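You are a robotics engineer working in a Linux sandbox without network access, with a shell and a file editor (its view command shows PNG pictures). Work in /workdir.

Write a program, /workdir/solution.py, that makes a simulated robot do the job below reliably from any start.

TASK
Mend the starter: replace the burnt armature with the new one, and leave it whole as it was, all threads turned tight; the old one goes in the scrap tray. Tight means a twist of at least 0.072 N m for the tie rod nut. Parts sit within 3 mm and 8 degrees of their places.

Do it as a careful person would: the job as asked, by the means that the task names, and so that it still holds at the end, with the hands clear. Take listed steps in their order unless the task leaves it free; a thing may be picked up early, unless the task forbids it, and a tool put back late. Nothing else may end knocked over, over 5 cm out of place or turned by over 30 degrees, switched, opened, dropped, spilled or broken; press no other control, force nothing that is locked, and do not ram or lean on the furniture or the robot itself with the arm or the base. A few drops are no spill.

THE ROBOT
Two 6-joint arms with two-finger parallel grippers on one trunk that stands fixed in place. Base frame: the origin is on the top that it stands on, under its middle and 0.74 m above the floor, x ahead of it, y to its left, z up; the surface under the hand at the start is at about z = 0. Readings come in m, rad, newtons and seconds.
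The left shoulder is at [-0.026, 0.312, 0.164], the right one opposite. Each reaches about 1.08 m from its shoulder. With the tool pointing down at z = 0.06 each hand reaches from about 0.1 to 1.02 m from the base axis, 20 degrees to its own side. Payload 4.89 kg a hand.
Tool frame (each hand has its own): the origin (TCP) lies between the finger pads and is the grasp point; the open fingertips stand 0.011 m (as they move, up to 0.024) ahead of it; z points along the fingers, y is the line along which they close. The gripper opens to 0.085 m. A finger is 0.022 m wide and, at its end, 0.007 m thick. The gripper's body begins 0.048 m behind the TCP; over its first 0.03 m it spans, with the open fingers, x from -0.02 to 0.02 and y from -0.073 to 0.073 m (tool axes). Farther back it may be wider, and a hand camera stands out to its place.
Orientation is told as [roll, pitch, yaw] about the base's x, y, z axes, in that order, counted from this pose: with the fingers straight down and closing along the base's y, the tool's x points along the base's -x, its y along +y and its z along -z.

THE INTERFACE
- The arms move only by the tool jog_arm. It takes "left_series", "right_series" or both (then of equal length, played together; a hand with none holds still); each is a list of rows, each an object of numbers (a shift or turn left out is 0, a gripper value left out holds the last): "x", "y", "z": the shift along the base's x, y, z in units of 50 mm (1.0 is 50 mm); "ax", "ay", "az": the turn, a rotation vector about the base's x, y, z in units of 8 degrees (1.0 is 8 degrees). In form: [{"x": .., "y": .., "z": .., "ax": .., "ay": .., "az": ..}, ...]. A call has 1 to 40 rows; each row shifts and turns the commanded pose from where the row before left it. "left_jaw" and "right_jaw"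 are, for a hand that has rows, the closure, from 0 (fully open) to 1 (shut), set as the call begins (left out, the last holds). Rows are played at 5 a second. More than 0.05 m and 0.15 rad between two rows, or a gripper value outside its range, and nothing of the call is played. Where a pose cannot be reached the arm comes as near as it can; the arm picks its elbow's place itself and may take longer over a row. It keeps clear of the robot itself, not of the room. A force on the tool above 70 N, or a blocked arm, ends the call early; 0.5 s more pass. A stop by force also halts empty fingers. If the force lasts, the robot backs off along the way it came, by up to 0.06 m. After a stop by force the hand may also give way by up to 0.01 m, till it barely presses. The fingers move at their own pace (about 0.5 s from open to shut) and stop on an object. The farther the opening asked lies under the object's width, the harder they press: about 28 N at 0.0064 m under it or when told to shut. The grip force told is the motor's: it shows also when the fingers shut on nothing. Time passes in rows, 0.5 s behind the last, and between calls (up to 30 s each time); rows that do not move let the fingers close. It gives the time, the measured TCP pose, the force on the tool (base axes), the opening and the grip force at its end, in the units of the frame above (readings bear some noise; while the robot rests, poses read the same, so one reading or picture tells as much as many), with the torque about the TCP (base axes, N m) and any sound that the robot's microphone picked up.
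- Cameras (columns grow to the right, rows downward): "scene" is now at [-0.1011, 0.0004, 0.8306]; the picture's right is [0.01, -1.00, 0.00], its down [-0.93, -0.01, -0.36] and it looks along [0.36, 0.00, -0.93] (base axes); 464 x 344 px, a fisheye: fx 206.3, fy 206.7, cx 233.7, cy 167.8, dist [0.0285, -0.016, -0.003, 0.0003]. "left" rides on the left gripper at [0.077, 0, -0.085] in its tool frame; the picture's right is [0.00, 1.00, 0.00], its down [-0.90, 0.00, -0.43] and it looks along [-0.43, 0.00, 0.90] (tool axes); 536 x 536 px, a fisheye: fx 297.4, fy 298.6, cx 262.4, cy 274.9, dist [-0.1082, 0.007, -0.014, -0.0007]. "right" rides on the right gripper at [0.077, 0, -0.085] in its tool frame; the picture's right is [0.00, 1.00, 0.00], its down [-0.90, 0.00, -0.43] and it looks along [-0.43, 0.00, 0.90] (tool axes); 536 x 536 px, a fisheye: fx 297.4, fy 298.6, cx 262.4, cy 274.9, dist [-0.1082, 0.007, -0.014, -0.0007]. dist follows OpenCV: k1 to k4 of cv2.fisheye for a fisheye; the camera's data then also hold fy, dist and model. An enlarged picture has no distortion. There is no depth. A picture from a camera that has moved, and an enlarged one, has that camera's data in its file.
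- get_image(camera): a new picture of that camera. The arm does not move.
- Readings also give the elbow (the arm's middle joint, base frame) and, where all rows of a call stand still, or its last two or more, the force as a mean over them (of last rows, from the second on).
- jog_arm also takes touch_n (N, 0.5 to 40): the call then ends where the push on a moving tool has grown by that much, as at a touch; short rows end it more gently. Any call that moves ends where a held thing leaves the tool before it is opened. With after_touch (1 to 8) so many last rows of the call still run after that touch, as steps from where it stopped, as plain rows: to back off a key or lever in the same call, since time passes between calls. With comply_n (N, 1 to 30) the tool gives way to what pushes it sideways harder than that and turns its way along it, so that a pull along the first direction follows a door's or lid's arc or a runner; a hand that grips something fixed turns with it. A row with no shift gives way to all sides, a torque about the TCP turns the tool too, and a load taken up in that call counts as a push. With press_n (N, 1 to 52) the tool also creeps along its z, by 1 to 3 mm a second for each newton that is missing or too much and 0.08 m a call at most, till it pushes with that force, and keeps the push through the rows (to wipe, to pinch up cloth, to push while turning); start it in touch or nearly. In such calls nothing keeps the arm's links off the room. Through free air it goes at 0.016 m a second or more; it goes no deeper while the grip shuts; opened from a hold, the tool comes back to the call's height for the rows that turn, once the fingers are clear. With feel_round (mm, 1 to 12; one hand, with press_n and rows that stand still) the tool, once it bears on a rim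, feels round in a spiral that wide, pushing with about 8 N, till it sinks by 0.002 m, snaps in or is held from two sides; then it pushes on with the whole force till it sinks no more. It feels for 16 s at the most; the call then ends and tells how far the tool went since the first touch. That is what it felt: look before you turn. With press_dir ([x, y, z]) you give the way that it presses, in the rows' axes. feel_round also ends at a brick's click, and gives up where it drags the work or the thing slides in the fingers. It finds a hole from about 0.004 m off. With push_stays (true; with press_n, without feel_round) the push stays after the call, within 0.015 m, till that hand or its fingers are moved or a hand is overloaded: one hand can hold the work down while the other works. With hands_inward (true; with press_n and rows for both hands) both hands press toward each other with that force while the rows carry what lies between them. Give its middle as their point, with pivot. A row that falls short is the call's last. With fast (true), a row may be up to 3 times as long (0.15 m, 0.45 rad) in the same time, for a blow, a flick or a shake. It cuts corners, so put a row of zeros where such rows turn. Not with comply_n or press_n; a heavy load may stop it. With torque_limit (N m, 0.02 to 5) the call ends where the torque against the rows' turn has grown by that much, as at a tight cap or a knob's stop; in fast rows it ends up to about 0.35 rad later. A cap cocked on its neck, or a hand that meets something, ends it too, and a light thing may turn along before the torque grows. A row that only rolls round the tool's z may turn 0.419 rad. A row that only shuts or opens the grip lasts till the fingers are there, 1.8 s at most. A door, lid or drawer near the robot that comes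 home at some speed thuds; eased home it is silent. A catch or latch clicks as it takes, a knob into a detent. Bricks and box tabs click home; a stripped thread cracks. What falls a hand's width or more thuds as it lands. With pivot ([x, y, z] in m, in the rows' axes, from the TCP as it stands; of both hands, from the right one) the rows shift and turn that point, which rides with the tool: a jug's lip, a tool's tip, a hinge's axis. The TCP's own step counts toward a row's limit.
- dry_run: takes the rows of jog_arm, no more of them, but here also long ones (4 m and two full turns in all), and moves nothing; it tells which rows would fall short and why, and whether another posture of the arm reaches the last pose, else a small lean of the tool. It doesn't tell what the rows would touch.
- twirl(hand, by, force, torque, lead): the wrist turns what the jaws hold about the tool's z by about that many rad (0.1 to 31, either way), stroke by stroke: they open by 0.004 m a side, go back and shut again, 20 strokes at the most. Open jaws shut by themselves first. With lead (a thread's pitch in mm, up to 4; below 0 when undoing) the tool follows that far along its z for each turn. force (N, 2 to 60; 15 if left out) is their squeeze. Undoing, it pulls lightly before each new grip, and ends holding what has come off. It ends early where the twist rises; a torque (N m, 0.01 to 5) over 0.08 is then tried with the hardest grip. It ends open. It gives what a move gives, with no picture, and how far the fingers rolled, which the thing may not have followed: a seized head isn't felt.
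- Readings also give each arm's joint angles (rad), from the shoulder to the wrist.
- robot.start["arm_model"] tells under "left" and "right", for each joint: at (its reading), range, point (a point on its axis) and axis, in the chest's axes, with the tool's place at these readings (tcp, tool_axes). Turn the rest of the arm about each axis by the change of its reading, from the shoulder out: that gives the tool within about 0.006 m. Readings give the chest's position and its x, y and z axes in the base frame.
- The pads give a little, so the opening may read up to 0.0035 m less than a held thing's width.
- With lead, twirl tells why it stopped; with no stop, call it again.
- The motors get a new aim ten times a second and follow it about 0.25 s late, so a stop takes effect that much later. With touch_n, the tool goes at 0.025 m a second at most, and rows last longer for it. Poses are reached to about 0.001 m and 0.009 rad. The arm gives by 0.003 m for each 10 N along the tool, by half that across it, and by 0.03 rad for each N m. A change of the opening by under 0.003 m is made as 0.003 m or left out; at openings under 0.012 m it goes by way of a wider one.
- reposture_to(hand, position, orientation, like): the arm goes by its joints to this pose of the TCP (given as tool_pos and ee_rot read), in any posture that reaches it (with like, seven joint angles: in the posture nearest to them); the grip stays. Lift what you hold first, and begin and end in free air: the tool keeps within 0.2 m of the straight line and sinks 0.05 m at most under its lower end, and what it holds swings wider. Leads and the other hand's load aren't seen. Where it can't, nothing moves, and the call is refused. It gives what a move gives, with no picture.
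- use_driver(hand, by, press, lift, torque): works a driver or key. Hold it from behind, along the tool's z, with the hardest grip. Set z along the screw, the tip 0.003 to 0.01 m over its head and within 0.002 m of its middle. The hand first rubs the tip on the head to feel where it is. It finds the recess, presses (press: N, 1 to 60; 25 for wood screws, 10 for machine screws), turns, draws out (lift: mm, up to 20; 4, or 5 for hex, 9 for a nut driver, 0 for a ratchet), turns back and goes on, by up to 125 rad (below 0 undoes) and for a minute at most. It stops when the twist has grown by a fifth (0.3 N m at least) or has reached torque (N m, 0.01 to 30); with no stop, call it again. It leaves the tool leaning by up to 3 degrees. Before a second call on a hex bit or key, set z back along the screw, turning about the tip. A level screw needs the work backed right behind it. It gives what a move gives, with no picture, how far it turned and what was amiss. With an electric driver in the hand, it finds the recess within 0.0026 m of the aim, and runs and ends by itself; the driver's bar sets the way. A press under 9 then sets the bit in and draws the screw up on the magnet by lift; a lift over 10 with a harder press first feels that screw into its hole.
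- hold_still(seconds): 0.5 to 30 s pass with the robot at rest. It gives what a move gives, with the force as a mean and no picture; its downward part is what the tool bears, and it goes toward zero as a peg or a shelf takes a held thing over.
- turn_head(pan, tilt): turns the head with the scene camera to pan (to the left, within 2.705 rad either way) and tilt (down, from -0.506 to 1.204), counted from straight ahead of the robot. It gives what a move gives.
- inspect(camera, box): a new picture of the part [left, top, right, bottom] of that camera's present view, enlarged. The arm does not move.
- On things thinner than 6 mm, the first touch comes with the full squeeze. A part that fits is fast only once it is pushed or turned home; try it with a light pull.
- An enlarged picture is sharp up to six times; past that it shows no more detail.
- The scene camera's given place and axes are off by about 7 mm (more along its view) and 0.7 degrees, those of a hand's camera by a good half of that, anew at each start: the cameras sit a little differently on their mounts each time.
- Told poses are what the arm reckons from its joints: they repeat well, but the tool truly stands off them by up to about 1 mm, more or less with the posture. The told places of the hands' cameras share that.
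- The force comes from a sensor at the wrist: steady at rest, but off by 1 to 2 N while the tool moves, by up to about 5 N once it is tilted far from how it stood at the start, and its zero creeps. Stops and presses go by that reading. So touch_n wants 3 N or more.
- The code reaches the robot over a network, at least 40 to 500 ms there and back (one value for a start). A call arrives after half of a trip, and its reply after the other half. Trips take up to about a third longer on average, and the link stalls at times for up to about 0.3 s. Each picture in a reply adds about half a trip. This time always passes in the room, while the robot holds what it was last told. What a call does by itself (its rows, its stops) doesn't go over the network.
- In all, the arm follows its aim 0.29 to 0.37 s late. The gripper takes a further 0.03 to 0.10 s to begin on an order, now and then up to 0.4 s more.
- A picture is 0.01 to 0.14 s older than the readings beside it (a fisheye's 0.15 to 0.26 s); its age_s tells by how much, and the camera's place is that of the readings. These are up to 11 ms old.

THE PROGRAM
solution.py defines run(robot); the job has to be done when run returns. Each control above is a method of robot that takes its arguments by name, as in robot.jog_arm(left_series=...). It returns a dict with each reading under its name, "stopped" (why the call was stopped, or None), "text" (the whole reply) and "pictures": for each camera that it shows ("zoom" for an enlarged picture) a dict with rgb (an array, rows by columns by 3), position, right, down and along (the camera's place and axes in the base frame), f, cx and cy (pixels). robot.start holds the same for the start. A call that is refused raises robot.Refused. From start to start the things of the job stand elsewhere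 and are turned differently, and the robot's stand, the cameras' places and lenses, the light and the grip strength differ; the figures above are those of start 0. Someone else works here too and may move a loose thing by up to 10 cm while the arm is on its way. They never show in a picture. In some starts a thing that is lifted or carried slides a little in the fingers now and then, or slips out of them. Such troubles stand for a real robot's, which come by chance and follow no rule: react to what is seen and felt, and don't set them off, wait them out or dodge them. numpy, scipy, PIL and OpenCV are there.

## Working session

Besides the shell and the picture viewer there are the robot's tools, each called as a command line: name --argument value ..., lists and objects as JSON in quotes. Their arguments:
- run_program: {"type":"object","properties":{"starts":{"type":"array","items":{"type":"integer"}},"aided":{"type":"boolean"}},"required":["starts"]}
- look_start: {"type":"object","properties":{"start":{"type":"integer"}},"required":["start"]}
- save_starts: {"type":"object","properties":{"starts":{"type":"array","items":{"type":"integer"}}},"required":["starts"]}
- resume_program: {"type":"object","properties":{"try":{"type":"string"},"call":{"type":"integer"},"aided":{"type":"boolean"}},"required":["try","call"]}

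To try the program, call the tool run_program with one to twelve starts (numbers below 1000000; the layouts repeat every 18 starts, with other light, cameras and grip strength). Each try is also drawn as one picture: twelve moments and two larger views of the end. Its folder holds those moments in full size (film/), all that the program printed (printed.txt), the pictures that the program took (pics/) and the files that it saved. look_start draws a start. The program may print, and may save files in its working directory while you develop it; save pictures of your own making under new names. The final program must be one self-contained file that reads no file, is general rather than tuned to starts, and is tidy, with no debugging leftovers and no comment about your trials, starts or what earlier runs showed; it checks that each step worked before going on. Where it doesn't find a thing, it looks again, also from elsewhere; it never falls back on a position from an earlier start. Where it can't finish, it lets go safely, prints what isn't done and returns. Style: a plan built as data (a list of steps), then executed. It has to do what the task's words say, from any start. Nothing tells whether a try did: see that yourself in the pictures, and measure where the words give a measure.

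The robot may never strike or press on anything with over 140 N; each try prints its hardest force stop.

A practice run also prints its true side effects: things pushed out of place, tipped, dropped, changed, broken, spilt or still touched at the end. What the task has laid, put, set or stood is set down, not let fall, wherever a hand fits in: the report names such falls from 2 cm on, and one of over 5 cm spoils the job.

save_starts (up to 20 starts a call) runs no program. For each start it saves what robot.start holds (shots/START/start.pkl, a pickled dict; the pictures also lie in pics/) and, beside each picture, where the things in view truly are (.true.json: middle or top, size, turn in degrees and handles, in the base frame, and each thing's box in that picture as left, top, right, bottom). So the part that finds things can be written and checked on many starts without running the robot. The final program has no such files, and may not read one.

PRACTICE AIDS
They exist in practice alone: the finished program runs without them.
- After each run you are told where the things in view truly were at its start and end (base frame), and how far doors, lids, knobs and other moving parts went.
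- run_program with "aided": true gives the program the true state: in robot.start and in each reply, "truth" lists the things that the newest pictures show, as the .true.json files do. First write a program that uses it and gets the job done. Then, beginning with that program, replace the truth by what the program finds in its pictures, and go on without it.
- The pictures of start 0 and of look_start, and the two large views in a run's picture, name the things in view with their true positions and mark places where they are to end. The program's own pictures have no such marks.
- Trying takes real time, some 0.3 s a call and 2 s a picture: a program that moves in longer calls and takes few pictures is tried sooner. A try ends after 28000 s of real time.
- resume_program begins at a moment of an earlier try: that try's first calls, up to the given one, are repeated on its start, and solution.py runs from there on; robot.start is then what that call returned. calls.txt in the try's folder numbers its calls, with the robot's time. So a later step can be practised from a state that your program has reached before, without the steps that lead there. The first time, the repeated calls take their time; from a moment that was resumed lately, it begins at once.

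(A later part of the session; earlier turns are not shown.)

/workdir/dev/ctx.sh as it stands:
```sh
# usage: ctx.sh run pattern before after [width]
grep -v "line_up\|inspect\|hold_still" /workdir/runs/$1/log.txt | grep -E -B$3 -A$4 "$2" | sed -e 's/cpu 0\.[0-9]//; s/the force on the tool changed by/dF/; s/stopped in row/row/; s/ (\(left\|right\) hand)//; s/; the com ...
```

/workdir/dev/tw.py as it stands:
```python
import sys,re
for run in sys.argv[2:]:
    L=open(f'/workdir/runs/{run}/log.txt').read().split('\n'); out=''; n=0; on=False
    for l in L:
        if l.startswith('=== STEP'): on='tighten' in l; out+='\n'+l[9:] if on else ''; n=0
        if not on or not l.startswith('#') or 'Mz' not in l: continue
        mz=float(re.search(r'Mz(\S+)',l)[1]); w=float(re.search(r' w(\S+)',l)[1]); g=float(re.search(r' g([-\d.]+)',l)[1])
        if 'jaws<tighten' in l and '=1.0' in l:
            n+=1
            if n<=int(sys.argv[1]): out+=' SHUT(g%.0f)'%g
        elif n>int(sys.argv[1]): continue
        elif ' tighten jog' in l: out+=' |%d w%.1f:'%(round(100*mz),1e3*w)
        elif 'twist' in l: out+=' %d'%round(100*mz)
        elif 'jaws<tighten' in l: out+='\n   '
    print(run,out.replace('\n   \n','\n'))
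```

run_program --starts '[54,58,59,62,63,65,70,71,76,80,88,82]'

```text
start 54: the program ran to its end; ended at 1570 s after 656 calls; force stops 0; side effects: none; picture: runs/027_start54/film.png
truly, at the start (base frame, m): new armature middle [0.255, -0.289, 0.054], turned 7.0 degrees; brush plate middle [0.355, -0.235, 0.099], turned -90.0 degrees; end cover middle [0.355, -0.235, 0.118], turned -90.0 degrees; tie rod nut middle [0.355, -0.196, 0.134], turned -90.0 degrees; tie rod nut middle [0.355, -0.274, 0.134], turned -90.0 degrees; scrap top [0.384, -0.428, 0.004], turned -91.0 degrees; starter case middle [0.355, -0.235, 0.071], turned -90.0 degrees; scrap tray middle [0.384, -0.428, 0.02], turned -91.0 degrees; armature stand middle [0.44, -0.04, 0.015], turned -90.0 degrees; thrust collar middle [0.46, 0.115, 0.022], turned -90.0 degrees; black gear middle [0.377, 0.135, 0.019], turned -90.0 degrees; starter motor leaflet middle [0.646, -0.264, 0.133], turned -94.0 degrees; shaft nut middle [0.28, 0.145, 0.018], turned -90.0 degrees; thrust collar middle [0.46, 0.177, 0.022], turned -90.0 degrees; small splined gear middle [0.37, 0.23, 0.019], turned -90.0 degrees; bronze bush middle [0.455, 0.238, 0.02], turned -90.0 degrees
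truly, at the end (base frame, m): new armature middle [0.354, -0.235, 0.067], turned 22.0 degrees; brush plate middle [0.355, -0.234, 0.099], turned -90.0 degrees; end cover middle [0.354, -0.234, 0.118], turned -91.0 degrees; tie rod nut middle [0.355, -0.196, 0.134], turned 159.0 degrees; tie rod nut middle [0.354, -0.274, 0.134], turned -118.0 degrees; burnt armature middle [0.39, -0.417, 0.024], turned -15.0 degrees; scrap top [0.384, -0.429, 0.004], turned -91.0 degrees; black gear middle [0.377, 0.135, 0.019], turned -90.0 degrees; shaft nut middle [0.28, 0.145, 0.018], turned -90.0 degrees; small splined gear middle [0.37, 0.23, 0.019], turned -90.0 degrees; thrust collar middle [0.46, 0.177, 0.022], turned -90.0 degrees; thrust collar middle [0.46, 0.115, 0.022], turned -90.0 degrees; seal sleeve middle [0.28, 0.225, 0.017], turned -90.0 degrees; bronze bush middle [0.455, 0.238, 0.02], turned -90.0 degrees; gearbox mainshaft middle [0.365, 0.35, 0.104], turned -90.0 degrees; armature stand middle [0.44, -0.04, 0.015], turned -90.0 degrees
The starter is mended and the burnt armature is in the scrap tray.

start 58: the program ran to its end; ended at 1682 s after 682 calls; force stops 0; side effects: none; picture: runs/027_start58/film.png
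truly, at the start (base frame, m): new armature middle [0.323, -0.213, 0.06], turned -139.0 degrees; brush plate middle [0.255, -0.385, 0.099], turned -90.0 degrees; end cover middle [0.255, -0.385, 0.118], turned -90.0 degrees; tie rod nut middle [0.255, -0.346, 0.134], turned -90.0 degrees; tie rod nut middle [0.255, -0.424, 0.134], turned -90.0 degrees; scrap top [0.278, -0.573, 0.004], turned -79.0 degrees; mainshaft leaflet middle [0.559, 0.2, 0.133], turned -90.0 degrees; thrust collar middle [0.36, -0.035, 0.022], turned -90.0 degrees; starter motor leaflet middle [0.524, -0.307, 0.133], turned -92.0 degrees; thrust collar middle [0.36, 0.027, 0.022], turned -90.0 degrees; scrap tray middle [0.278, -0.573, 0.02], turned -79.0 degrees; bronze bush middle [0.355, 0.088, 0.02], turned -90.0 degrees; starter case middle [0.255, -0.385, 0.071], turned -90.0 degrees; black gear middle [0.277, -0.015, 0.019], turned -90.0 degrees; armature stand middle [0.338, -0.215, 0.015], turned -85.0 degrees; small splined gear middle [0.27, 0.08, 0.019], turned -90.0 degrees
truly, at the end (base frame, m): new armature middle [0.255, -0.385, 0.067], turned 176.0 degrees; brush plate middle [0.255, -0.385, 0.099], turned -90.0 degrees; end cover middle [0.255, -0.384, 0.118], turned -91.0 degrees; tie rod nut middle [0.255, -0.346, 0.134], turned -152.0 degrees; tie rod nut middle [0.255, -0.424, 0.134], turned 130.0 degrees; burnt armature middle [0.284, -0.562, 0.024], turned -17.0 degrees; scrap top [0.278, -0.574, 0.004], turned -79.0 degrees; gearbox mainshaft middle [0.265, 0.2, 0.104], turned -90.0 degrees; mainshaft leaflet middle [0.559, 0.2, 0.133], turned -90.0 degrees; bronze bush middle [0.355, 0.088, 0.02], turned -90.0 degrees; small splined gear middle [0.27, 0.08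, 0.019], turned -90.0 degrees; thrust collar middle [0.36, 0.027, 0.022], turned -90.0 degrees; double sliding gear middle [0.27, 0.32, 0.029], turned -90.0 degrees; thrust collar middle [0.36, -0.035, 0.022], turned -90.0 degrees; black gear middle [0.277, -0.015, 0.019], turned -90.0 degrees; seal sleeve middle [0.18, 0.075, 0.017], turned -90.0 degrees
The starter is mended and the burnt armature is in the scrap tray.

start 59: the program ran to its end; ended at 2016 s after 747 calls; force stops 0; side effects: none; picture: runs/027_start59/film.png
truly, at the start (base frame, m): new armature middle [0.464, -0.311, 0.054], turned 141.0 degrees; brush plate middle [0.355, -0.385, 0.099], turned -90.0 degrees; end cover middle [0.355, -0.385, 0.118], turned -90.0 degrees; tie rod nut middle [0.355, -0.346, 0.134], turned -90.0 degrees; tie rod nut middle [0.355, -0.424, 0.134], turned -90.0 degrees; scrap top [0.35, -0.57, 0.004], turned -93.0 degrees; starter motor leaflet middle [0.628, -0.448, 0.133], turned -94.0 degrees; black gear middle [0.377, -0.015, 0.019], turned -90.0 degrees; thrust collar middle [0.46, -0.035, 0.022], turned -90.0 degrees; thrust collar middle [0.46, 0.027, 0.022], turned -90.0 degrees; small splined gear middle [0.37, 0.08, 0.019], turned -90.0 degrees; shaft nut middle [0.28, -0.005, 0.018], turned -90.0 degrees; bronze bush middle [0.455, 0.088, 0.02], turned -90.0 degrees; seal sleeve middle [0.28, 0.075, 0.017], turned -90.0 degrees; gearbox mainshaft middle [0.365, 0.2, 0.104], turned -90.0 degrees; armature stand middle [0.44, -0.19, 0.015], turned -90.0 degrees
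truly, at the end (base frame, m): new armature middle [0.354, -0.384, 0.067], turned 75.0 degrees; brush plate middle [0.354, -0.384, 0.099], turned -90.0 degrees; end cover middle [0.354, -0.384, 0.118], turned -90.0 degrees; tie rod nut middle [0.354, -0.345, 0.134], turned 157.0 degrees; tie rod nut middle [0.354, -0.423, 0.134], turned -55.0 degrees; burnt armature middle [0.346, -0.557, 0.024], turned 27.0 degrees; scrap top [0.35, -0.571, 0.004], turned -93.0 degrees; gearbox mainshaft middle [0.365, 0.2, 0.104], turned -90.0 degrees; small splined gear middle [0.37, 0.08, 0.019], turned -90.0 degrees; seal sleeve middle [0.28, 0.075, 0.017], turned -90.0 degrees; bronze bush middle [0.455, 0.088, 0.02], turned -90.0 degrees; double sliding gear middle [0.37, 0.32, 0.029], turned -90.0 degrees; thrust collar middle [0.46, 0.027, 0.022], turned -90.0 degrees; black gear middle [0.377, -0.015, 0.019], turned -90.0 degrees; shaft nut middle [0.28, -0.005, 0.018], turned -90.0 degrees; thrust collar middle [0.46, -0.035, 0.022], turned -90.0 degrees
fit: the new armature has slipped
fit: the brush plate has slipped
The starter is mended and the burnt armature is in the scrap tray.

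start 62: the program ran to its end; ended at 1577 s after 681 calls; force stops 0; side effects: none; picture: runs/027_start62/film.png
truly, at the start (base frame, m): new armature middle [0.335, -0.145, 0.02], turned 87.0 degrees; brush plate middle [0.355, -0.285, 0.099], turned -90.0 degrees; end cover middle [0.355, -0.285, 0.118], turned -90.0 degrees; tie rod nut middle [0.355, -0.246, 0.134], turned -90.0 degrees; tie rod nut middle [0.355, -0.324, 0.134], turned -90.0 degrees; scrap top [0.373, -0.483, 0.004], turned -90.0 degrees; starter motor leaflet middle [0.629, -0.219, 0.133], turned -90.0 degrees; armature stand middle [0.432, -0.07, 0.015], turned -83.0 degrees; scrap tray middle [0.373, -0.483, 0.02], turned -90.0 degrees; starter case middle [0.355, -0.285, 0.071], turned -90.0 degrees; thrust collar middle [0.46, 0.065, 0.022], turned -90.0 degrees; black gear middle [0.377, 0.085, 0.019], turned -90.0 degrees; thrust collar middle [0.46, 0.127, 0.022], turned -90.0 degrees; shaft nut middle [0.28, 0.095, 0.018], turned -90.0 degrees; bronze bush middle [0.455, 0.188, 0.02], turned -90.0 degrees; small splined gear middle [0.37, 0.18, 0.019], turned -90.0 degrees
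truly, at the end (base frame, m): new armature middle [0.354, -0.285, 0.067], turned 53.0 degrees; brush plate middle [0.355, -0.285, 0.099], turned -91.0 degrees; end cover middle [0.354, -0.284, 0.118], turned -91.0 degrees; tie rod nut middle [0.355, -0.246, 0.134], turned 92.0 degrees; tie rod nut middle [0.354, -0.324, 0.134], turned -103.0 degrees; burnt armature middle [0.37, -0.473, 0.024], turned 29.0 degrees; scrap top [0.373, -0.483, 0.004], turned -90.0 degrees; small splined gear middle [0.37, 0.18, 0.019], turned -90.0 degrees; black gear middle [0.377, 0.085, 0.019], turned -90.0 degrees; seal sleeve middle [0.28, 0.175, 0.017], turned -90.0 degrees; gearbox mainshaft middle [0.365, 0.3, 0.104], turned -90.0 degrees; shaft nut middle [0.28, 0.095, 0.018], turned -90.0 degrees; thrust collar middle [0.46, 0.127, 0.022], turned -90.0 degrees; bronze bush middle [0.455, 0.188, 0.02], turned -90.0 degrees; thrust collar middle [0.46, 0.065, 0.022], turned -90.0 degrees
remove: the first nut has slipped
The starter is mended and the burnt armature is in the scrap tray.

start 63: the program ran to its end; ended at 1756 s after 759 calls; force stops 0; side effects: none; picture: runs/027_start63/film.png
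truly, at the start (base frame, m): new armature middle [0.423, -0.25, 0.054], turned -19.0 degrees; brush plate middle [0.305, -0.285, 0.099], turned -90.0 degrees; end cover middle [0.305, -0.285, 0.118], turned -90.0 degrees; tie rod nut middle [0.305, -0.246, 0.134], turned -90.0 degrees; tie rod nut middle [0.305, -0.324, 0.134], turned -90.0 degrees; scrap top [0.279, -0.461, 0.004], turned -94.0 degrees; starter motor leaflet middle [0.584, -0.228, 0.133], turned -89.0 degrees; thrust collar middle [0.41, 0.065, 0.022], turned -90.0 degrees; armature stand middle [0.39, -0.09, 0.015], turned -90.0 degrees; thrust collar middle [0.41, 0.127, 0.022], turned -90.0 degrees; black gear middle [0.327, 0.085, 0.019], turned -90.0 degrees; bronze bush middle [0.405, 0.188, 0.02], turned -90.0 degrees; small splined gear middle [0.32, 0.18, 0.019], turned -90.0 degrees; shaft nut middle [0.23, 0.095, 0.018], turned -90.0 degrees; mainshaft leaflet middle [0.609, 0.3, 0.133], turned -90.0 degrees; seal sleeve middle [0.23, 0.175, 0.017], turned -90.0 degrees
truly, at the end (base frame, m): new armature middle [0.303, -0.285, 0.067], turned -66.0 degrees; brush plate middle [0.303, -0.284, 0.099], turned -93.0 degrees; end cover middle [0.303, -0.284, 0.118], turned -92.0 degrees; tie rod nut middle [0.304, -0.246, 0.134], turned -140.0 degrees; tie rod nut middle [0.303, -0.324, 0.134], turned -128.0 degrees; burnt armature middle [0.274, -0.45, 0.024], turned 25.0 degrees; scrap top [0.279, -0.462, 0.004], turned -94.0 degrees; small splined gear middle [0.32, 0.18, 0.019], turned -90.0 degrees; thrust collar middle [0.41, 0.127, 0.022], turned -90.0 degrees; bronze bush middle [0.405, 0.188, 0.02], turned -90.0 degrees; black gear middle [0.327, 0.085, 0.019], turned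 -90.0 degrees; thrust collar middle [0.41, 0.065, 0.022], turned -90.0 degrees; gearbox mainshaft middle [0.316, 0.297, 0.104], turned -94.0 degrees; seal sleeve middle [0.23, 0.175, 0.017], turned -90.0 degrees; shaft nut middle [0.23, 0.095, 0.018], turned -90.0 degrees; mainshaft leaflet middle [0.609, 0.3, 0.133], turned -90.0 degrees
The starter is mended and the burnt armature is in the scrap tray.

start 65: the program ran to its end; ended at 3204 s after 1315 calls; force stops 0; side effects: none; picture: runs/027_start65/film.png
truly, at the start (base frame, m): new armature middle [0.173, -0.151, 0.054], turned -172.0 degrees; brush plate middle [0.255, -0.385, 0.099], turned -90.0 degrees; end cover middle [0.255, -0.385, 0.118], turned -90.0 degrees; tie rod nut middle [0.255, -0.346, 0.134], turned -90.0 degrees; tie rod nut middle [0.255, -0.424, 0.134], turned -90.0 degrees; scrap top [0.294, -0.564, 0.004], turned -75.0 degrees; starter motor leaflet middle [0.544, -0.383, 0.133], turned -86.0 degrees; mainshaft leaflet middle [0.559, 0.2, 0.133], turned -90.0 degrees; thrust collar middle [0.36, -0.035, 0.022], turned -90.0 degrees; thrust collar middle [0.36, 0.027, 0.022], turned -90.0 degrees; scrap tray middle [0.294, -0.564, 0.02], turned -75.0 degrees; bronze bush middle [0.355, 0.088, 0.02], turned -90.0 degrees; starter case middle [0.255, -0.385, 0.071], turned -90.0 degrees; black gear middle [0.277, -0.015, 0.019], turned -90.0 degrees; small splined gear middle [0.27, 0.08, 0.019], turned -90.0 degrees; armature stand middle [0.34, -0.19, 0.015], turned -90.0 degrees
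truly, at the end (base frame, m): new armature middle [0.256, -0.385, 0.067], turned 172.0 degrees; brush plate middle [0.256, -0.385, 0.099], turned 93.0 degrees; end cover middle [0.255, -0.385, 0.118], turned -90.0 degrees; tie rod nut middle [0.255, -0.346, 0.134], turned 173.0 degrees; tie rod nut middle [0.255, -0.424, 0.134], turned -85.0 degrees; burnt armature middle [0.299, -0.558, 0.024], turned -11.0 degrees; scrap top [0.293, -0.565, 0.004], turned -75.0 degrees; gearbox mainshaft middle [0.265, 0.2, 0.104], turned -90.0 degrees; mainshaft leaflet middle [0.559, 0.2, 0.133], turned -90.0 degrees; bronze bush middle [0.355, 0.088, 0.02], turned -90.0 degrees; small splined gear middle [0.27, 0.08, 0.019], turned -90.0 degrees; thrust collar middle [0.36, 0.027, 0.022], turned -90.0 degrees; double sliding gear middle [0.27, 0.32, 0.029], turned -90.0 degrees; thrust collar middle [0.36, -0.035, 0.022], turned -90.0 degrees; black gear middle [0.277, -0.015, 0.019], turned -90.0 degrees; seal sleeve middle [0.18, 0.075, 0.017], turned -90.0 degrees
remove: the left arm was stopped: stopped in row 14 (left hand): the held thing left the tool; the commanded pose is now the measured one
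fit: the brush plate has slipped
fit: the left arm was stopped: stopped in row 3 (left hand): the held thing left the tool; the commanded pose is now the measured one
fit: the left arm was stopped: stopped in row 11 (left hand): the held thing left the tool; the commanded pose is now the measured one
fit: the brush plate has slipped
fit: the brush plate is no longer there
fit: the left arm was stopped: stopped in row 4 (left hand): the held thing left the tool; the commanded pose is now the measured one
The starter is mended and the burnt armature is in the scrap tray.

start 70: the program ran to its end; ended at 9164 s after 2431 calls; force stops 0; side effects: none; picture: runs/027_start70/film.png
truly, at the start (base frame, m): new armature middle [0.307, -0.309, 0.054], turned -8.0 degrees; brush plate middle [0.305, -0.435, 0.099], turned -90.0 degrees; end cover middle [0.305, -0.435, 0.118], turned -90.0 degrees; tie rod nut middle [0.305, -0.396, 0.134], turned -90.0 degrees; tie rod nut middle [0.305, -0.474, 0.134], turned -90.0 degrees; scrap top [0.318, -0.61, 0.004], turned -98.0 degrees; thrust collar middle [0.41, -0.023, 0.022], turned -90.0 degrees; bronze bush middle [0.405, 0.038, 0.02], turned -90.0 degrees; thrust collar middle [0.41, -0.085, 0.022], turned -90.0 degrees; small splined gear middle [0.32, 0.03, 0.019], turned -90.0 degrees; black gear middle [0.327, -0.065, 0.019], turned -90.0 degrees; gearbox mainshaft middle [0.315, 0.15, 0.104], turned -90.0 degrees; scrap tray middle [0.318, -0.61, 0.02], turned -98.0 degrees; seal sleeve middle [0.23, 0.025, 0.017], turned -90.0 degrees; shaft nut middle [0.23, -0.055, 0.018], turned -90.0 degrees; mainshaft leaflet middle [0.609, 0.15, 0.133], turned -90.0 degrees
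truly, at the end (base frame, m): new armature middle [0.305, -0.435, 0.067], turned -34.0 degrees; brush plate middle [0.225, -0.351, 0.029], turned -14.0 degrees; end cover middle [0.167, -0.191, 0.014], turned 33.0 degrees; tie rod nut middle [0.278, -0.167, 0.006], turned -155.0 degrees; tie rod nut middle [0.241, -0.19, 0.006], turned -96.0 degrees; burnt armature middle [0.319, -0.596, 0.023], turned 149.0 degrees; scrap top [0.318, -0.61, 0.004], turned -98.0 degrees; gearbox mainshaft middle [0.315, 0.15, 0.104], turned -90.0 degrees; double sliding gear middle [0.32, 0.27, 0.029], turned -90.0 degrees; small splined gear middle [0.32, 0.03, 0.019], turned -90.0 degrees; bronze bush middle [0.405, 0.038, 0.02], turned -90.0 degrees; mainshaft leaflet middle [0.609, 0.15, 0.133], turned -90.0 degrees; thrust collar middle [0.41, -0.023, 0.022], turned -90.0 degrees; seal sleeve middle [0.23, 0.025, 0.017], turned -90.0 degrees; large golden gear middle [0.327, 0.365, 0.019], turned -90.0 degrees; black gear middle [0.327, -0.067, 0.019], turned -90.0 degrees
remove: the right arm was stopped: stopped in row 12 (right hand): the held thing left the tool; the commanded pose is now the measured one
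remove: the brush plate is not to be seen
remove: the brush plate is not to be seen
fit: the jaws missed the brush plate
fit: the jaws missed the brush plate
fit: the jaws missed the brush plate
fit: the fingers met something on their way to the brush plate
fit: the jaws missed the brush plate
fit: the jaws missed the brush plate
fit: the jaws missed the brush plate
fit: the jaws missed the brush plate
Not done: fit brush plate; fit end cover; run_down first nut; run_down second nut; tighten first nut; tighten second nut; withdraw

start 71: the program ran to its end; ended at 3866 s after 1380 calls; force stops 0; side effects: none; picture: runs/027_start71/film.png
truly, at the start (base frame, m): new armature middle [0.381, -0.259, 0.054], turned 172.0 degrees; brush plate middle [0.255, -0.235, 0.099], turned -90.0 degrees; end cover middle [0.255, -0.235, 0.118], turned -90.0 degrees; tie rod nut middle [0.255, -0.196, 0.134], turned -90.0 degrees; tie rod nut middle [0.255, -0.274, 0.134], turned -90.0 degrees; scrap top [0.352, -0.401, 0.004], turned -88.0 degrees; starter motor leaflet middle [0.56, -0.245, 0.133], turned -87.0 degrees; armature stand middle [0.34, -0.04, 0.015], turned -90.0 degrees; scrap tray middle [0.352, -0.401, 0.02], turned -88.0 degrees; starter case middle [0.255, -0.235, 0.071], turned -90.0 degrees; thrust collar middle [0.36, 0.115, 0.022], turned -90.0 degrees; thrust collar middle [0.36, 0.177, 0.022], turned -90.0 degrees
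truly, at the end (base frame, m): new armature middle [0.255, -0.234, 0.067], turned 123.0 degrees; brush plate middle [0.255, -0.235, 0.099], turned 179.0 degrees; end cover middle [0.254, -0.234, 0.118], turned -90.0 degrees; tie rod nut middle [0.255, -0.274, 0.134], turned -96.0 degrees; burnt armature middle [0.364, -0.392, 0.023], turned 160.0 degrees; scrap top [0.352, -0.401, 0.004], turned -88.0 degrees; thrust collar middle [0.36, 0.177, 0.022], turned -90.0 degrees; thrust collar middle [0.36, 0.115, 0.022], turned -90.0 degrees; black gear middle [0.277, 0.135, 0.019], turned -90.0 degrees; bronze bush middle [0.355, 0.238, 0.02], turned -90.0 degrees; small splined gear middle [0.27, 0.23, 0.019], turned -90.0 degrees; shaft nut middle [0.18, 0.145, 0.018], turned -90.0 degrees; gearbox mainshaft middle [0.265, 0.35, 0.104], turned -90.0 degrees; seal sleeve middle [0.18, 0.225, 0.017], turned -90.0 degrees; mainshaft leaflet middle [0.559, 0.35, 0.133], turned -90.0 degrees; armature stand middle [0.337, -0.04, 0.015], turned -91.0 degrees
fit: the new armature has slipped
fit: the brush plate is no longer there
fit: the left arm was stopped: stopped in row 8 (left hand): the held thing left the tool; the commanded pose is now the measured one
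fit: the left arm has no room to take the brush plate
fit: the right arm fell short
fit: the right arm was stopped: stopped in row 7 (right hand): the held thing left the tool; the commanded pose is now the measured one
fit: the brush plate has slipped
The starter is mended and the burnt armature is in the scrap tray.

start 76: the program ran to its end; ended at 1930 s after 890 calls; force stops 0; side effects: none; picture: runs/027_start76/film.png
truly, at the start (base frame, m): new armature middle [0.323, -0.213, 0.06], turned -139.0 degrees; brush plate middle [0.255, -0.385, 0.099], turned -90.0 degrees; end cover middle [0.255, -0.385, 0.118], turned -90.0 degrees; tie rod nut middle [0.255, -0.346, 0.134], turned -90.0 degrees; tie rod nut middle [0.255, -0.424, 0.134], turned -90.0 degrees; scrap top [0.278, -0.573, 0.004], turned -79.0 degrees; starter case middle [0.255, -0.385, 0.071], turned -90.0 degrees; mainshaft leaflet middle [0.559, 0.2, 0.133], turned -90.0 degrees; scrap tray middle [0.278, -0.573, 0.02], turned -79.0 degrees; starter motor leaflet middle [0.524, -0.307, 0.133], turned -92.0 degrees; thrust collar middle [0.36, -0.035, 0.022], turned -90.0 degrees; thrust collar middle [0.36, 0.027, 0.022], turned -90.0 degrees; bronze bush middle [0.355, 0.088, 0.02], turned -90.0 degrees; armature stand middle [0.338, -0.215, 0.015], turned -85.0 degrees; black gear middle [0.277, -0.015, 0.019], turned -90.0 degrees; small splined gear middle [0.27, 0.08, 0.019], turned -90.0 degrees
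truly, at the end (base frame, m): new armature middle [0.255, -0.385, 0.067], turned 176.0 degrees; brush plate middle [0.255, -0.385, 0.099], turned -90.0 degrees; end cover middle [0.255, -0.384, 0.118], turned -91.0 degrees; tie rod nut middle [0.255, -0.345, 0.134], turned 162.0 degrees; tie rod nut middle [0.255, -0.423, 0.134], turned -146.0 degrees; burnt armature middle [0.285, -0.562, 0.024], turned -16.0 degrees; scrap top [0.278, -0.574, 0.004], turned -79.0 degrees; gearbox mainshaft middle [0.265, 0.2, 0.104], turned -90.0 degrees; mainshaft leaflet middle [0.559, 0.2, 0.133], turned -90.0 degrees; bronze bush middle [0.355, 0.088, 0.02], turned -90.0 degrees; small splined gear middle [0.27, 0.08, 0.019], turned -90.0 degrees; thrust collar middle [0.36, 0.027, 0.022], turned -90.0 degrees; double sliding gear middle [0.27, 0.32, 0.029], turned -90.0 degrees; thrust collar middle [0.36, -0.035, 0.022], turned -90.0 degrees; black gear middle [0.277, -0.015, 0.019], turned -90.0 degrees; seal sleeve middle [0.18, 0.075, 0.017], turned -90.0 degrees
remove: the end cover has slipped
The starter is mended and the burnt armature is in the scrap tray.

start 80: the program ran to its end; ended at 1891 s after 757 calls; force stops 0; side effects: none; picture: runs/027_start80/film.png
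truly, at the start (base frame, m): new armature middle [0.335, -0.145, 0.02], turned 87.0 degrees; brush plate middle [0.355, -0.285, 0.099], turned -90.0 degrees; end cover middle [0.355, -0.285, 0.118], turned -90.0 degrees; tie rod nut middle [0.355, -0.246, 0.134], turned -90.0 degrees; tie rod nut middle [0.355, -0.324, 0.134], turned -90.0 degrees; scrap top [0.373, -0.483, 0.004], turned -90.0 degrees; armature stand middle [0.432, -0.07, 0.015], turned -83.0 degrees; thrust collar middle [0.46, 0.065, 0.022], turned -90.0 degrees; black gear middle [0.377, 0.085, 0.019], turned -90.0 degrees; starter case middle [0.355, -0.285, 0.071], turned -90.0 degrees; scrap tray middle [0.373, -0.483, 0.02], turned -90.0 degrees; shaft nut middle [0.28, 0.095, 0.018], turned -90.0 degrees; thrust collar middle [0.46, 0.127, 0.022], turned -90.0 degrees; starter motor leaflet middle [0.629, -0.219, 0.133], turned -90.0 degrees; small splined gear middle [0.37, 0.18, 0.019], turned -90.0 degrees; bronze bush middle [0.455, 0.188, 0.02], turned -90.0 degrees
truly, at the end (base frame, m): new armature middle [0.354, -0.284, 0.067], turned 52.0 degrees; brush plate middle [0.354, -0.285, 0.099], turned -91.0 degrees; end cover middle [0.354, -0.284, 0.118], turned -91.0 degrees; tie rod nut middle [0.355, -0.246, 0.134], turned 152.0 degrees; tie rod nut middle [0.354, -0.324, 0.134], turned -76.0 degrees; burnt armature middle [0.371, -0.474, 0.024], turned 30.0 degrees; scrap top [0.373, -0.484, 0.004], turned -90.0 degrees; small splined gear middle [0.37, 0.18, 0.019], turned -90.0 degrees; black gear middle [0.377, 0.085, 0.019], turned -90.0 degrees; seal sleeve middle [0.28, 0.175, 0.017], turned -90.0 degrees; gearbox mainshaft middle [0.365, 0.3, 0.104], turned -90.0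 degrees; shaft nut middle [0.28, 0.095, 0.018], turned -90.0 degrees; thrust collar middle [0.46, 0.127, 0.022], turned -90.0 degrees; bronze bush middle [0.455, 0.188, 0.02], turned -90.0 degrees; thrust collar middle [0.46, 0.065, 0.022], turned -90.0 degrees
The starter is mended and the burnt armature is in the scrap tray.

start 88: the program ran to its end; ended at 1867 s after 791 calls; force stops 0; side effects: none; picture: runs/027_start88/film.png
truly, at the start (base frame, m): new armature middle [0.307, -0.309, 0.054], turned -8.0 degrees; brush plate middle [0.305, -0.435, 0.099], turned -90.0 degrees; end cover middle [0.305, -0.435, 0.118], turned -90.0 degrees; tie rod nut middle [0.305, -0.396, 0.134], turned -90.0 degrees; tie rod nut middle [0.305, -0.474, 0.134], turned -90.0 degrees; scrap top [0.318, -0.61, 0.004], turned -98.0 degrees; thrust collar middle [0.41, -0.085, 0.022], turned -90.0 degrees; thrust collar middle [0.41, -0.023, 0.022], turned -90.0 degrees; black gear middle [0.327, -0.065, 0.019], turned -90.0 degrees; bronze bush middle [0.405, 0.038, 0.02], turned -90.0 degrees; small splined gear middle [0.32, 0.03, 0.019], turned -90.0 degrees; shaft nut middle [0.23, -0.055, 0.018], turned -90.0 degrees; seal sleeve middle [0.23, 0.025, 0.017], turned -90.0 degrees; gearbox mainshaft middle [0.315, 0.15, 0.104], turned -90.0 degrees; armature stand middle [0.39, -0.24, 0.015], turned -90.0 degrees; scrap tray middle [0.318, -0.61, 0.02], turned -98.0 degrees
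truly, at the end (base frame, m): new armature middle [0.305, -0.434, 0.067], turned -124.0 degrees; brush plate middle [0.305, -0.434, 0.099], turned -89.0 degrees; end cover middle [0.304, -0.434, 0.118], turned -90.0 degrees; tie rod nut middle [0.305, -0.396, 0.134], turned 141.0 degrees; tie rod nut middle [0.305, -0.474, 0.134], turned -151.0 degrees; burnt armature middle [0.323, -0.599, 0.024], turned -22.0 degrees; scrap top [0.318, -0.61, 0.004], turned -98.0 degrees; gearbox mainshaft middle [0.315, 0.15, 0.104], turned -90.0 degrees; double sliding gear middle [0.32, 0.27, 0.029], turned -90.0 degrees; bronze bush middle [0.405, 0.038, 0.02], turned -90.0 degrees; small splined gear middle [0.32, 0.03, 0.019], turned -90.0 degrees; mainshaft leaflet middle [0.609, 0.15, 0.133], turned -90.0 degrees; thrust collar middle [0.41, -0.023, 0.022], turned -90.0 degrees; seal sleeve middle [0.23, 0.025, 0.017], turned -90.0 degrees; black gear middle [0.327, -0.065, 0.019], turned -90.0 degrees; large golden gear middle [0.327, 0.365, 0.019], turned -90.0 degrees
fit: the new armature has slipped
The starter is mended and the burnt armature is in the scrap tray.

start 82: the program ran to its end; ended at 1692 s after 712 calls; force stops 0; side effects: none; picture: runs/027_start82/film.png
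truly, at the start (base frame, m): new armature middle [0.278, -0.266, 0.054], turned 175.0 degrees; brush plate middle [0.255, -0.385, 0.099], turned -90.0 degrees; end cover middle [0.255, -0.385, 0.118], turned -90.0 degrees; tie rod nut middle [0.255, -0.346, 0.134], turned -90.0 degrees; tie rod nut middle [0.255, -0.424, 0.134], turned -90.0 degrees; scrap top [0.307, -0.565, 0.004], turned -101.0 degrees; starter motor leaflet middle [0.554, -0.338, 0.133], turned -95.0 degrees; thrust collar middle [0.36, -0.035, 0.022], turned -90.0 degrees; thrust collar middle [0.36, 0.027, 0.022], turned -90.0 degrees; black gear middle [0.277, -0.015, 0.019], turned -90.0 degrees; bronze bush middle [0.355, 0.088, 0.02], turned -90.0 degrees; small splined gear middle [0.27, 0.08, 0.019], turned -90.0 degrees; scrap tray middle [0.307, -0.565, 0.02], turned -101.0 degrees; armature stand middle [0.34, -0.19, 0.015], turned -90.0 degrees; mainshaft leaflet middle [0.559, 0.2, 0.133], turned -90.0 degrees; shaft nut middle [0.18, -0.005, 0.018], turned -90.0 degrees
truly, at the end (base frame, m): new armature middle [0.255, -0.385, 0.067], turned 159.0 degrees; brush plate middle [0.255, -0.386, 0.099], turned -90.0 degrees; end cover middle [0.255, -0.384, 0.118], turned -91.0 degrees; tie rod nut middle [0.255, -0.346, 0.134], turned 117.0 degrees; tie rod nut middle [0.255, -0.424, 0.134], turned -31.0 degrees; burnt armature middle [0.317, -0.554, 0.024], turned -24.0 degrees; scrap top [0.307, -0.565, 0.004], turned -101.0 degrees; gearbox mainshaft middle [0.265, 0.2, 0.104], turned -90.0 degrees; mainshaft leaflet middle [0.559, 0.2, 0.133], turned -90.0 degrees; bronze bush middle [0.355, 0.088, 0.02], turned -90.0 degrees; small splined gear middle [0.27, 0.08,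 0.019], turned -90.0 degrees; thrust collar middle [0.36, 0.027, 0.022], turned -90.0 degrees; double sliding gear middle [0.27, 0.32, 0.029], turned -90.0 degrees; thrust collar middle [0.36, -0.035, 0.022], turned -90.0 degrees; black gear middle [0.277, -0.015, 0.019], turned -90.0 degrees; seal sleeve middle [0.18, 0.075, 0.017], turned -90.0 degrees
The starter is mended and the burnt armature is in the scrap tray.
```

```bash
cd /workdir; for d in runs/027_*; do echo $d $(stat -c %y $d/film.png | cut -c12-19) $(ls $d/pics | wc -l) $(grep -o "cpu [0-9.]*" $d/log.txt | awk '{s+=$2}END{print s}'); done; for d in runs/026_* ; do echo $d $(stat -c %y $d/film.png | cut -c12-19); done; python3 dev/brief.py 027_start70 'brush' | cut -c1-420 | head -8;  python3 dev/brief.py 027_start71 'fit.*brush|run_down' | cut -c1-420; python3 dev/tw.py 3 027_start71 | cut -c1-200
```

```text
runs/027_start54 00:00:00 182 36.2
runs/027_start58 00:00:00 184 39.3
runs/027_start59 00:00:00 206 56.8
runs/027_start62 00:00:00 194 47.5
runs/027_start63 00:00:00 210 39.5
runs/027_start65 00:00:00 366 139.8
runs/027_start70 00:00:00 1028 15704.7
runs/027_start71 00:00:00 476 4023.5
runs/027_start76 00:00:00 202 53.4
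runs/027_start80 00:00:00 200 44.5
runs/027_start82 00:00:00 184 38.4
runs/027_start88 00:00:00 218 44.2
runs/026_start0 00:00:00
runs/026_start12 00:00:00
runs/026_start13 00:00:00
runs/026_start3 00:00:00
runs/026_start5 00:00:00
runs/026_start7 00:00:00
027_start70 
remove [brush plate] G(l0 w55.8) !right arm was stopped: stopped in ro
   e250(329 -464 15 y-149 l180) e258(334 -300 15 y-166 l180) e266(287 -466 9 y-134 l180) e274(398 -205 12 y-149 l180) e286(330 -423 9 y144 l180) !brush plate is not to be seen
   e301(330 -465 12 y-147 l180) e309(324 -475 -3 y-164 l0) e317(286 -465 9 y157 l180) e333(330 -423 9 y-149 l180) !brush plate is not to be seen
   e348(330 -465 12 y162 l180) e356(325 -472 12 y-179 l180) e364(287 -466 9 y-136 l180) e372(389 -205 28 y-125 l180) e384(330 -424 9 y-145 l180) 
fit [brush plate] e471(390 -204 28 y-115 l180) e482(326 -65 12 y-39 l180) e490(326 -66 9 y175 l180) e498(389 -204 28 y-143 l180) e506(392 -198 12 y-80 l180) e514(326 -66 12 y-136 l180) e522(278 -462 9 y-102 l180) e526(326 -66 9 y170 l180) e534(327 -65 9 y-179 l180) e542(326 -67 15 y122 l180) e554(326 -65 9 y-151 l180) e566(326 -65 9 y175 l180) e574(326 -65 9 y-117 l180) e582(389 -204 28 y-162 l180) e586(326 -65 9 y16
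   e669(326 -66 9 y-151 l180) e677(326 -66 15 y-155 l180) e685(326 -66 9 y-118 l180) e693(326 -66 9 y179 l180) e705(338 -71 3 y-162 l0) e713(326 -66 9 y-173 l180) e721(389 -204 28 y175 l180) e725(326 -66 9 y-140 l180) e733(326 -66 9 y-140 l180) e741(326 -66 16 y-110 l180) e749(326 -66 9 y-90 l180) e757(326 -66 9 y-92 l180) e769(335 -74 9 y-144 l180) e777(326 -66 9 y-121 l180) e785(390 -205 28 y169 l180) e789(326 -66 
   e945(326 -66 9 y-50 l180) e953(326 -66 9 y-73 l180) e961(326 -66 9 y-166 l180) e969(326 -66 9 y-87 l180) e981(334 -74 9 y-72 l180) e989(326 -66 9 y-84 l180) e997(390 -204 28 y-118 l180) e1001(326 -66 9 y-54 l180) e1009(326 -66 9 y-118 l180) e1017(326 -66 16 y-82 l180) e1029(326 -66 9 y-102 l180) e1041(327 -66 22 y-107 l180) e1049(325 -66 9 y10 l180) e1057(389 -204 28 y-80 l180) e1061(325 -67 9 y-118 l180) e1069(32
027_start71 
fit [brush plate] e357(264 -71 0 y127 l0) e365(264 -71 0 y127 l0) !brush plate is no longer there
   e382(225 -13 3 y125 l0) e390(225 -12 3 y125 l0) e395(225 -12 0 y125 l0) G(l0 w55.8) !left arm was stopped: stopped in row
   e415(254 -235 90 y77 l0) e423(254 -235 7 y74 l0) e431(255 -235 22 y108 l180) e439(260 -242 130 y102 l180) e447(177 -142 22 y15 l180) e455(295 -235 15 y53 l180) e463(253 -236 99 y70 l0) e467(253 -234 22 y100 l180) e475(255 -235 90 y168 l0) e483(255 -235 22 y83 l180) e491(252 -235 13 y142 l0) e499(212 -234 9 y65 l180) e507(176 -140 15 y84 l180) e515(290 -232 3 y93 l0) e523(254 -241 117 y96 l180) e527(253 -235 22 y73
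   e631(257 -236 18 y158 l180) e639(253 -235 13 y82 l0) e647(255 -233 16 y155 l180) e655(255 -234 12 y178 l180) e663(264 -242 132 y131 l180) e671(254 -234 96 y164 l0) e679(293 -226 3 y-158 l0) e687(254 -237 99 y113 l0) e691(257 -236 16 y163 l180) e699(257 -235 10 y134 l0) e707(255 -239 16 y86 l0) e715(255 -230 25 y159 l180) e723(262 -242 130 y139 l180) e731(254 -235 96 y-169 l0) e739(254 -235 96 y164 l0) e747(253 -23
   REL(z23 l19) e891(264 -69 12 y-58 l180) e895(264 -69 12 y-58 l180) e898(264 -69 12 y-64 l180) e903(266 -71 12 y-66 l180) G(l55 w55.1) !right arm was stopped: stopped in ro
   e924(273 -89 15 y-64 l180) e928(274 -89 15 y-64 l180) e931(274 -89 15 y-60 l180) e936(271 -90 12 y-62 l180) G(l55 w56.4) REL(z39 l50) e955(287 -98 6 y20 l0) e963(287 -97 6 y22 l0) e968(287 -97 7 y22 l0) G(l20 w56.8) !brush plate has slipped
   e986(280 -88 3 y15 l0) e994(280 -88 3 y15 l0) e999(280 -87 0 y16 l0) G(l20 w56.8) REL(z116 l24) 
run_down [first nut] e1116(241 -131 0 y-73 l0) e1124(241 -131 0 y-73 l0) e1129(241 -131 0 y-58 l0) G(l0 w11.9) REL(z162 l0) e1164(255 -196 134 y90 l0) tw e1180(255 -196 131 y89 l0) tw e1197(255 -195 129 y90 l0) tw e1215(255 -196 127 y69 l0) 
run_down [second nut] e1219(205 -107 0 y-17 l0) e1227(204 -107 0 y-39 l0) e1232(204 -107 0 y-60 l0) G(l0 w11.9) REL(z160 l0) e1257(255 -274 132 y89 l0) tw e1272(255 -274 130 y88 l0) tw e1285(255 -274 128 y82 l0) tw e1303(255 -274 128 y103 l0)
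027_start71 
tighten ['first nut'] -2 0 -1 -1 SHUT(g22) |16 w12.2: 12 11 12 13
tighten ['second nut'] -2 -2 -2 -2 SHUT(g21) |8 w11.9: 2 0 1 3 |10 w11.9: 5 3 1 4 |15 w12.2: 6 6 2 2 |14 w12.2: 7 3 3 6 |16 w12.9: 12 9 10 10
   
```

```bash
cd /workdir; for s in 70 71 65; do echo == $s; grep "search" runs/027_start$s/log.txt | awk '{c=$NF; r=""; for(i=1;i<=NF;i++) if($i ~ /^r[0-9]+$/) r=$i; n[r]++; t[r]+=c; if(c>m[r])m[r]=c} END{for(r in n) print r,n[r],t[r],m[r]}'; done; grep -n "search" runs/027_start70/log.txt | awk '$NF>20' | head -5;  grep -n "search" runs/027_start71/log.txt | awk '$NF>20' | head -5; grep "search" runs/027_start70/log.txt | awk 'NR%150==0{printf "%s ", $NF}'
```

```text
== 70
r8 877 260.6 1.4
r0 10 0.7 0.1
r1 1184 21.7 0.1
r40 1 1.2 1.2
r2 12 2.2 0.2
r3 9 2.1 0.4
r24 6 1.3 0.3
r70 2755 15414.9 9.5
== 71
r8 288 92.8 1.5
r0 38 2 0.1
r1 628 16.5 0.1
r40 1 1.4 1.4
r50 270 514.1 4.9
r2 10 2.2 0.4
r3 13 3.1 0.4
r24 8 1.7 0.3
r4 4 1.2 0.3
r70 603 3387.5 9.4
r6 2 1 0.6
== 65
r8 120 37.3 1.8
r0 42 2.1 0.1
r1 44 2.1 0.1
r40 1 1.3 1.3
r2 21 4.6 0.4
r3 9 2.3 0.4
r24 6 1.2 0.2
r4 4 1.4 0.4
r70 17 86.2 8.3
r6 2 1.3 0.7
7.3 3.9 0.0 0.4 0.2 4.2 8.2 3.5 7.0 7.7 0.4 0.0 0.0 0.3 0.2 0.4 4.0 8.2 5.0 0.0 0.0 0.4 7.8 3.2 0.0 0.2 4.2 0.0 8.9 0.2 0.2 5.9 
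```

```bash
cd /workdir; awk '/=== STEP remove \[.brush/,/=== STEP fit \[.end/' runs/027_start65/log.txt | grep "jaws<grasp\|!!!\|STEP\|HOLD\|refine brush\|STOP.*held thing\|refine held b" | sed 's/jog_arm series=//; s/STOP.*held thing.*/DROP/; s/Mz.* w/w/; s/F\[[^]]*\]//' | cut -c1-140 | awk '/refine brush/{last=$0; next} {if(last&&/grasp/)print last; last=""; print}'
```

```text
=== STEP remove ['brush plate']
#219 t694 jaws<grasp<take<set_aside 3,ft_jaw=0.406 [254.5 -386.1 117.8 y-89.9 l0.4]  w0.0556 g19.0
#221 t702 travel<descend<put_down 15 [199.9 -288.4 182.3 y6.5 l0.4]  w0.0504 g0.1 DROP
!!! remove: the left arm was stopped: stopped in row 14 (left hand): the held thing left the tool; the commanded pose is now the measured on
=== STEP scrap ['burnt armature']
#257 t769 jaws<grasp<take<scrap 3,ft_jaw=0.858 [254.7 -386.6 123.5 y-90.1 l0.3]  w0.0221 g21.6
=== STEP fit ['new armature']
#305 t873 jaws<grasp<take<fit 3,ft_jaw=0.858 [172.4 -151.5 109.9 y-74.7 l0.3]  w0.0216 g23.4
=== STEP fit ['brush plate']
   refine brush plate [155.7 -293.9 12.0 y143.0 l180.0]  
#344 t944 jaws<grasp<take<stand_up 3,ft_jaw=1.0 [155.7 -294.1 24.8 y-97.1 l0.2]  w0.0559 g23.8
   refine held brush plate [169.7 -237.9 185.8 y-172.7 l2.5] slip [-1.3 0.9 0.0 y-13.8 l2.4] 
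   HOLD [-0.2 0.0 -12.8 y150.0 l180.0] -> [-1.2 0.9 -12.7 y136.2 l177.6]
   refine brush plate [163.6 -238.8 12.0 y-7.3 l180.0]  
#393 t1052 jaws<grasp<take<stand_up 3,ft_jaw=1.0 [163.7 -240.1 28.8 y-7.6 l0.2]  w0.0528 g23.3
#394 t1054 grasp<take<stand_up 40,ouch_n=6.0 [163.3 -238.7 44.8 y-7.5 l0.2]  w0.0 g17.3 DROP
!!! fit: the brush plate has slipped
   refine brush plate [163.7 -237.1 12.0 y-44.3 l180.0]  
#435 t1127 jaws<grasp<take<stand_up 3,ft_jaw=1.0 [164.1 -237.0 24.8 y-44.1 l0.3]  w0.0564 g23.4
   refine held brush plate [192.5 -263.4 184.8 y-128.2 l0.7] slip [0.7 0.3 -0.5 y-15.1 l0.5] 
   refine brush plate [192.5 -262.7 12.0 y-121.5 l180.0]  
#481 t1231 jaws<grasp<take<stand_up 3,ft_jaw=1.0 [192.5 -262.5 24.2 y-121.7 l0.2]  w0.0569 g23.4
   refine held brush plate [217.8 -248.2 185.8 y-127.4 l6.5] slip [-2.2 0.9 -0.1 y-17.1 l6.1] 
   HOLD [0.2 0.0 -12.2 y0.2 l179.8] -> [-1.3 0.8 -12.4 y-16.9 l174.1]
#493 t1282 line_up<descend<put_down 3 [215.6 -249.6 203.8 y-93.5 l5.8]  w0.0281 g3.7 DROP
!!! fit: the left arm was stopped: stopped in row 3 (left hand): the held thing left the tool; the commanded pose is now the measured one
   refine brush plate [214.3 -254.1 12.0 y-93.3 l180.0]  
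#534 t1346 jaws<grasp<take<stand_up 3,ft_jaw=1.0 [214.2 -254.1 24.9 y-93.0 l0.3]  w0.0569 g23.5
#544 t1395 travel<descend<put_down 13 [173.6 -250.8 205.2 y-143.2 l0.2]  w0.0 g19.4 DROP
!!! fit: the left arm was stopped: stopped in row 11 (left hand): the held thing left the tool; the commanded pose is now the measured one
   refine brush plate [173.8 -260.5 12.0 y-71.2 l180.0]  
#585 t1459 jaws<grasp<take<stand_up 3,ft_jaw=1.0 [173.4 -260.4 24.4 y-71.0 l0.4]  w0.0564 g23.6
   refine held brush plate [167.0 -240.3 183.0 y-175.9 l1.5] slip [1.5 0.7 -1.8 y-16.7 l1.3] 
   HOLD [0.3 0.0 -12.4 y-0.1 l179.8] -> [1.9 0.6 -14.2 y-16.8 l178.8]
   refine brush plate [169.8 -238.2 12.0 y-144.8 l180.0]  
#624 t1560 jaws<grasp<take<stand_up 3,ft_jaw=1.0 [169.8 -238.1 24.9 y-144.6 l0.0]  w0.0559 g23.5
   refine held brush plate [216.4 -250.3 185.4 y-122.0 l0.6] slip [0.3 0.4 -1.1 y-11.5 l0.6] 
   HOLD [0.0 0.0 -12.9 y-0.2 l180.0] -> [0.3 0.5 -14.0 y-11.7 l179.4]
   refine brush plate [216.1 -250.3 12.0 y-113.1 l180.0]  
#674 t1669 jaws<grasp<take<stand_up 3,ft_jaw=1.0 [216.6 -250.4 24.9 y-113.3 l0.4]  w0.0569 g24.1
   refine held brush plate [251.0 -129.7 184.6 y-27.1 l3.0] slip [-0.3 -0.4 -1.2 y-14.8 l2.3] 
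   HOLD [0.2 0.0 -12.9 y0.2 l179.6] -> [0.1 -0.5 -14.1 y-14.6 l178.0]
   refine brush plate [252.3 -130.7 12.0 y-12.3 l180.0]  
#717 t1774 jaws<grasp<take<stand_up 3,ft_jaw=1.0 [252.6 -130.5 24.7 y-12.6 l0.1]  w0.0556 g23.7
#718 t1776 grasp<take<stand_up 40,ouch_n=6.0 [252.2 -130.4 57.0 y-12.6 l0.1]  w0.0 g19.2 DROP
!!! fit: the brush plate has slipped
   refine brush plate [254.0 -125.9 12.0 y-36.9 l180.0]  
#755 t1833 jaws<grasp<take<stand_up 3,ft_jaw=1.0 [253.7 -126.0 24.9 y-36.8 l0.2]  w0.0556 g23.6
   refine held brush plate [167.7 -238.6 184.3 y-176.5 l1.2] slip [0.9 0.7 -1.3 y-17.3 l1.0] 
!!! fit: the brush plate is no longer there
   refine brush plate [221.1 -196.3 12.0 y-163.9 l180.0]  
#839 t1998 jaws<grasp<take<stand_up 3,ft_jaw=1.0 [221.5 -196.8 25.0 y16.3 l0.0]  w0.0559 g23.6
   refine held brush plate [167.1 -239.4 184.7 y-141.9 l1.0] slip [0.7 0.8 -1.2 y17.1 l0.8] 
   HOLD [-0.3 0.0 -13.0 y179.8 l180.0] -> [0.4 0.8 -14.2 y-163.1 l179.2]
   refine brush plate [164.6 -238.3 12.0 y0.3 l180.0]  
#880 t2104 jaws<grasp<take<stand_up 3,ft_jaw=1.0 [164.3 -237.9 24.7 y0.1 l0.2]  w0.0564 g24.3
   refine held brush plate [192.7 -264.2 184.2 y-130.6 l0.4] slip [1.8 0.7 -1.1 y-17.3 l0.5] 
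   HOLD [0.3 0.0 -12.7 y0.2 l179.8] -> [2.1 0.6 -13.8 y-17.0 l179.4]
   refine brush plate [191.0 -261.4 12.0 y-92.3 l180.0]  
#923 t2204 jaws<grasp<take<stand_up 3,ft_jaw=1.0 [191.1 -261.1 24.7 y-92.4 l0.2]  w0.0559 g23.1
#929 t2248 travel<look<bare_site 4 [248.8 -323.0 208.3 y-65.5 l0.4]  w0.0 g18.1 DROP
!!! fit: the left arm was stopped: stopped in row 4 (left hand): the held thing left the tool; the commanded pose is now the measured one
   refine brush plate [261.7 -308.3 0.0 y-73.9 l0.0]  
#958 t2302 jaws<grasp<take<fit 3,ft_jaw=0.406 [259.0 -300.6 27.4 y-74.0 l9.9]  w0.0559 g18.4
   refine held brush plate [251.3 -380.8 166.6 y91.0 l22.9] slip [0.0 1.4 2.1 y1.3 l12.5] 
   HOLD [3.3 0.0 -28.4 y0.1 l9.9] -> [7.1 1.4 -27.8 y1.3 l2.6]
=== STEP fit ['end cover']
```

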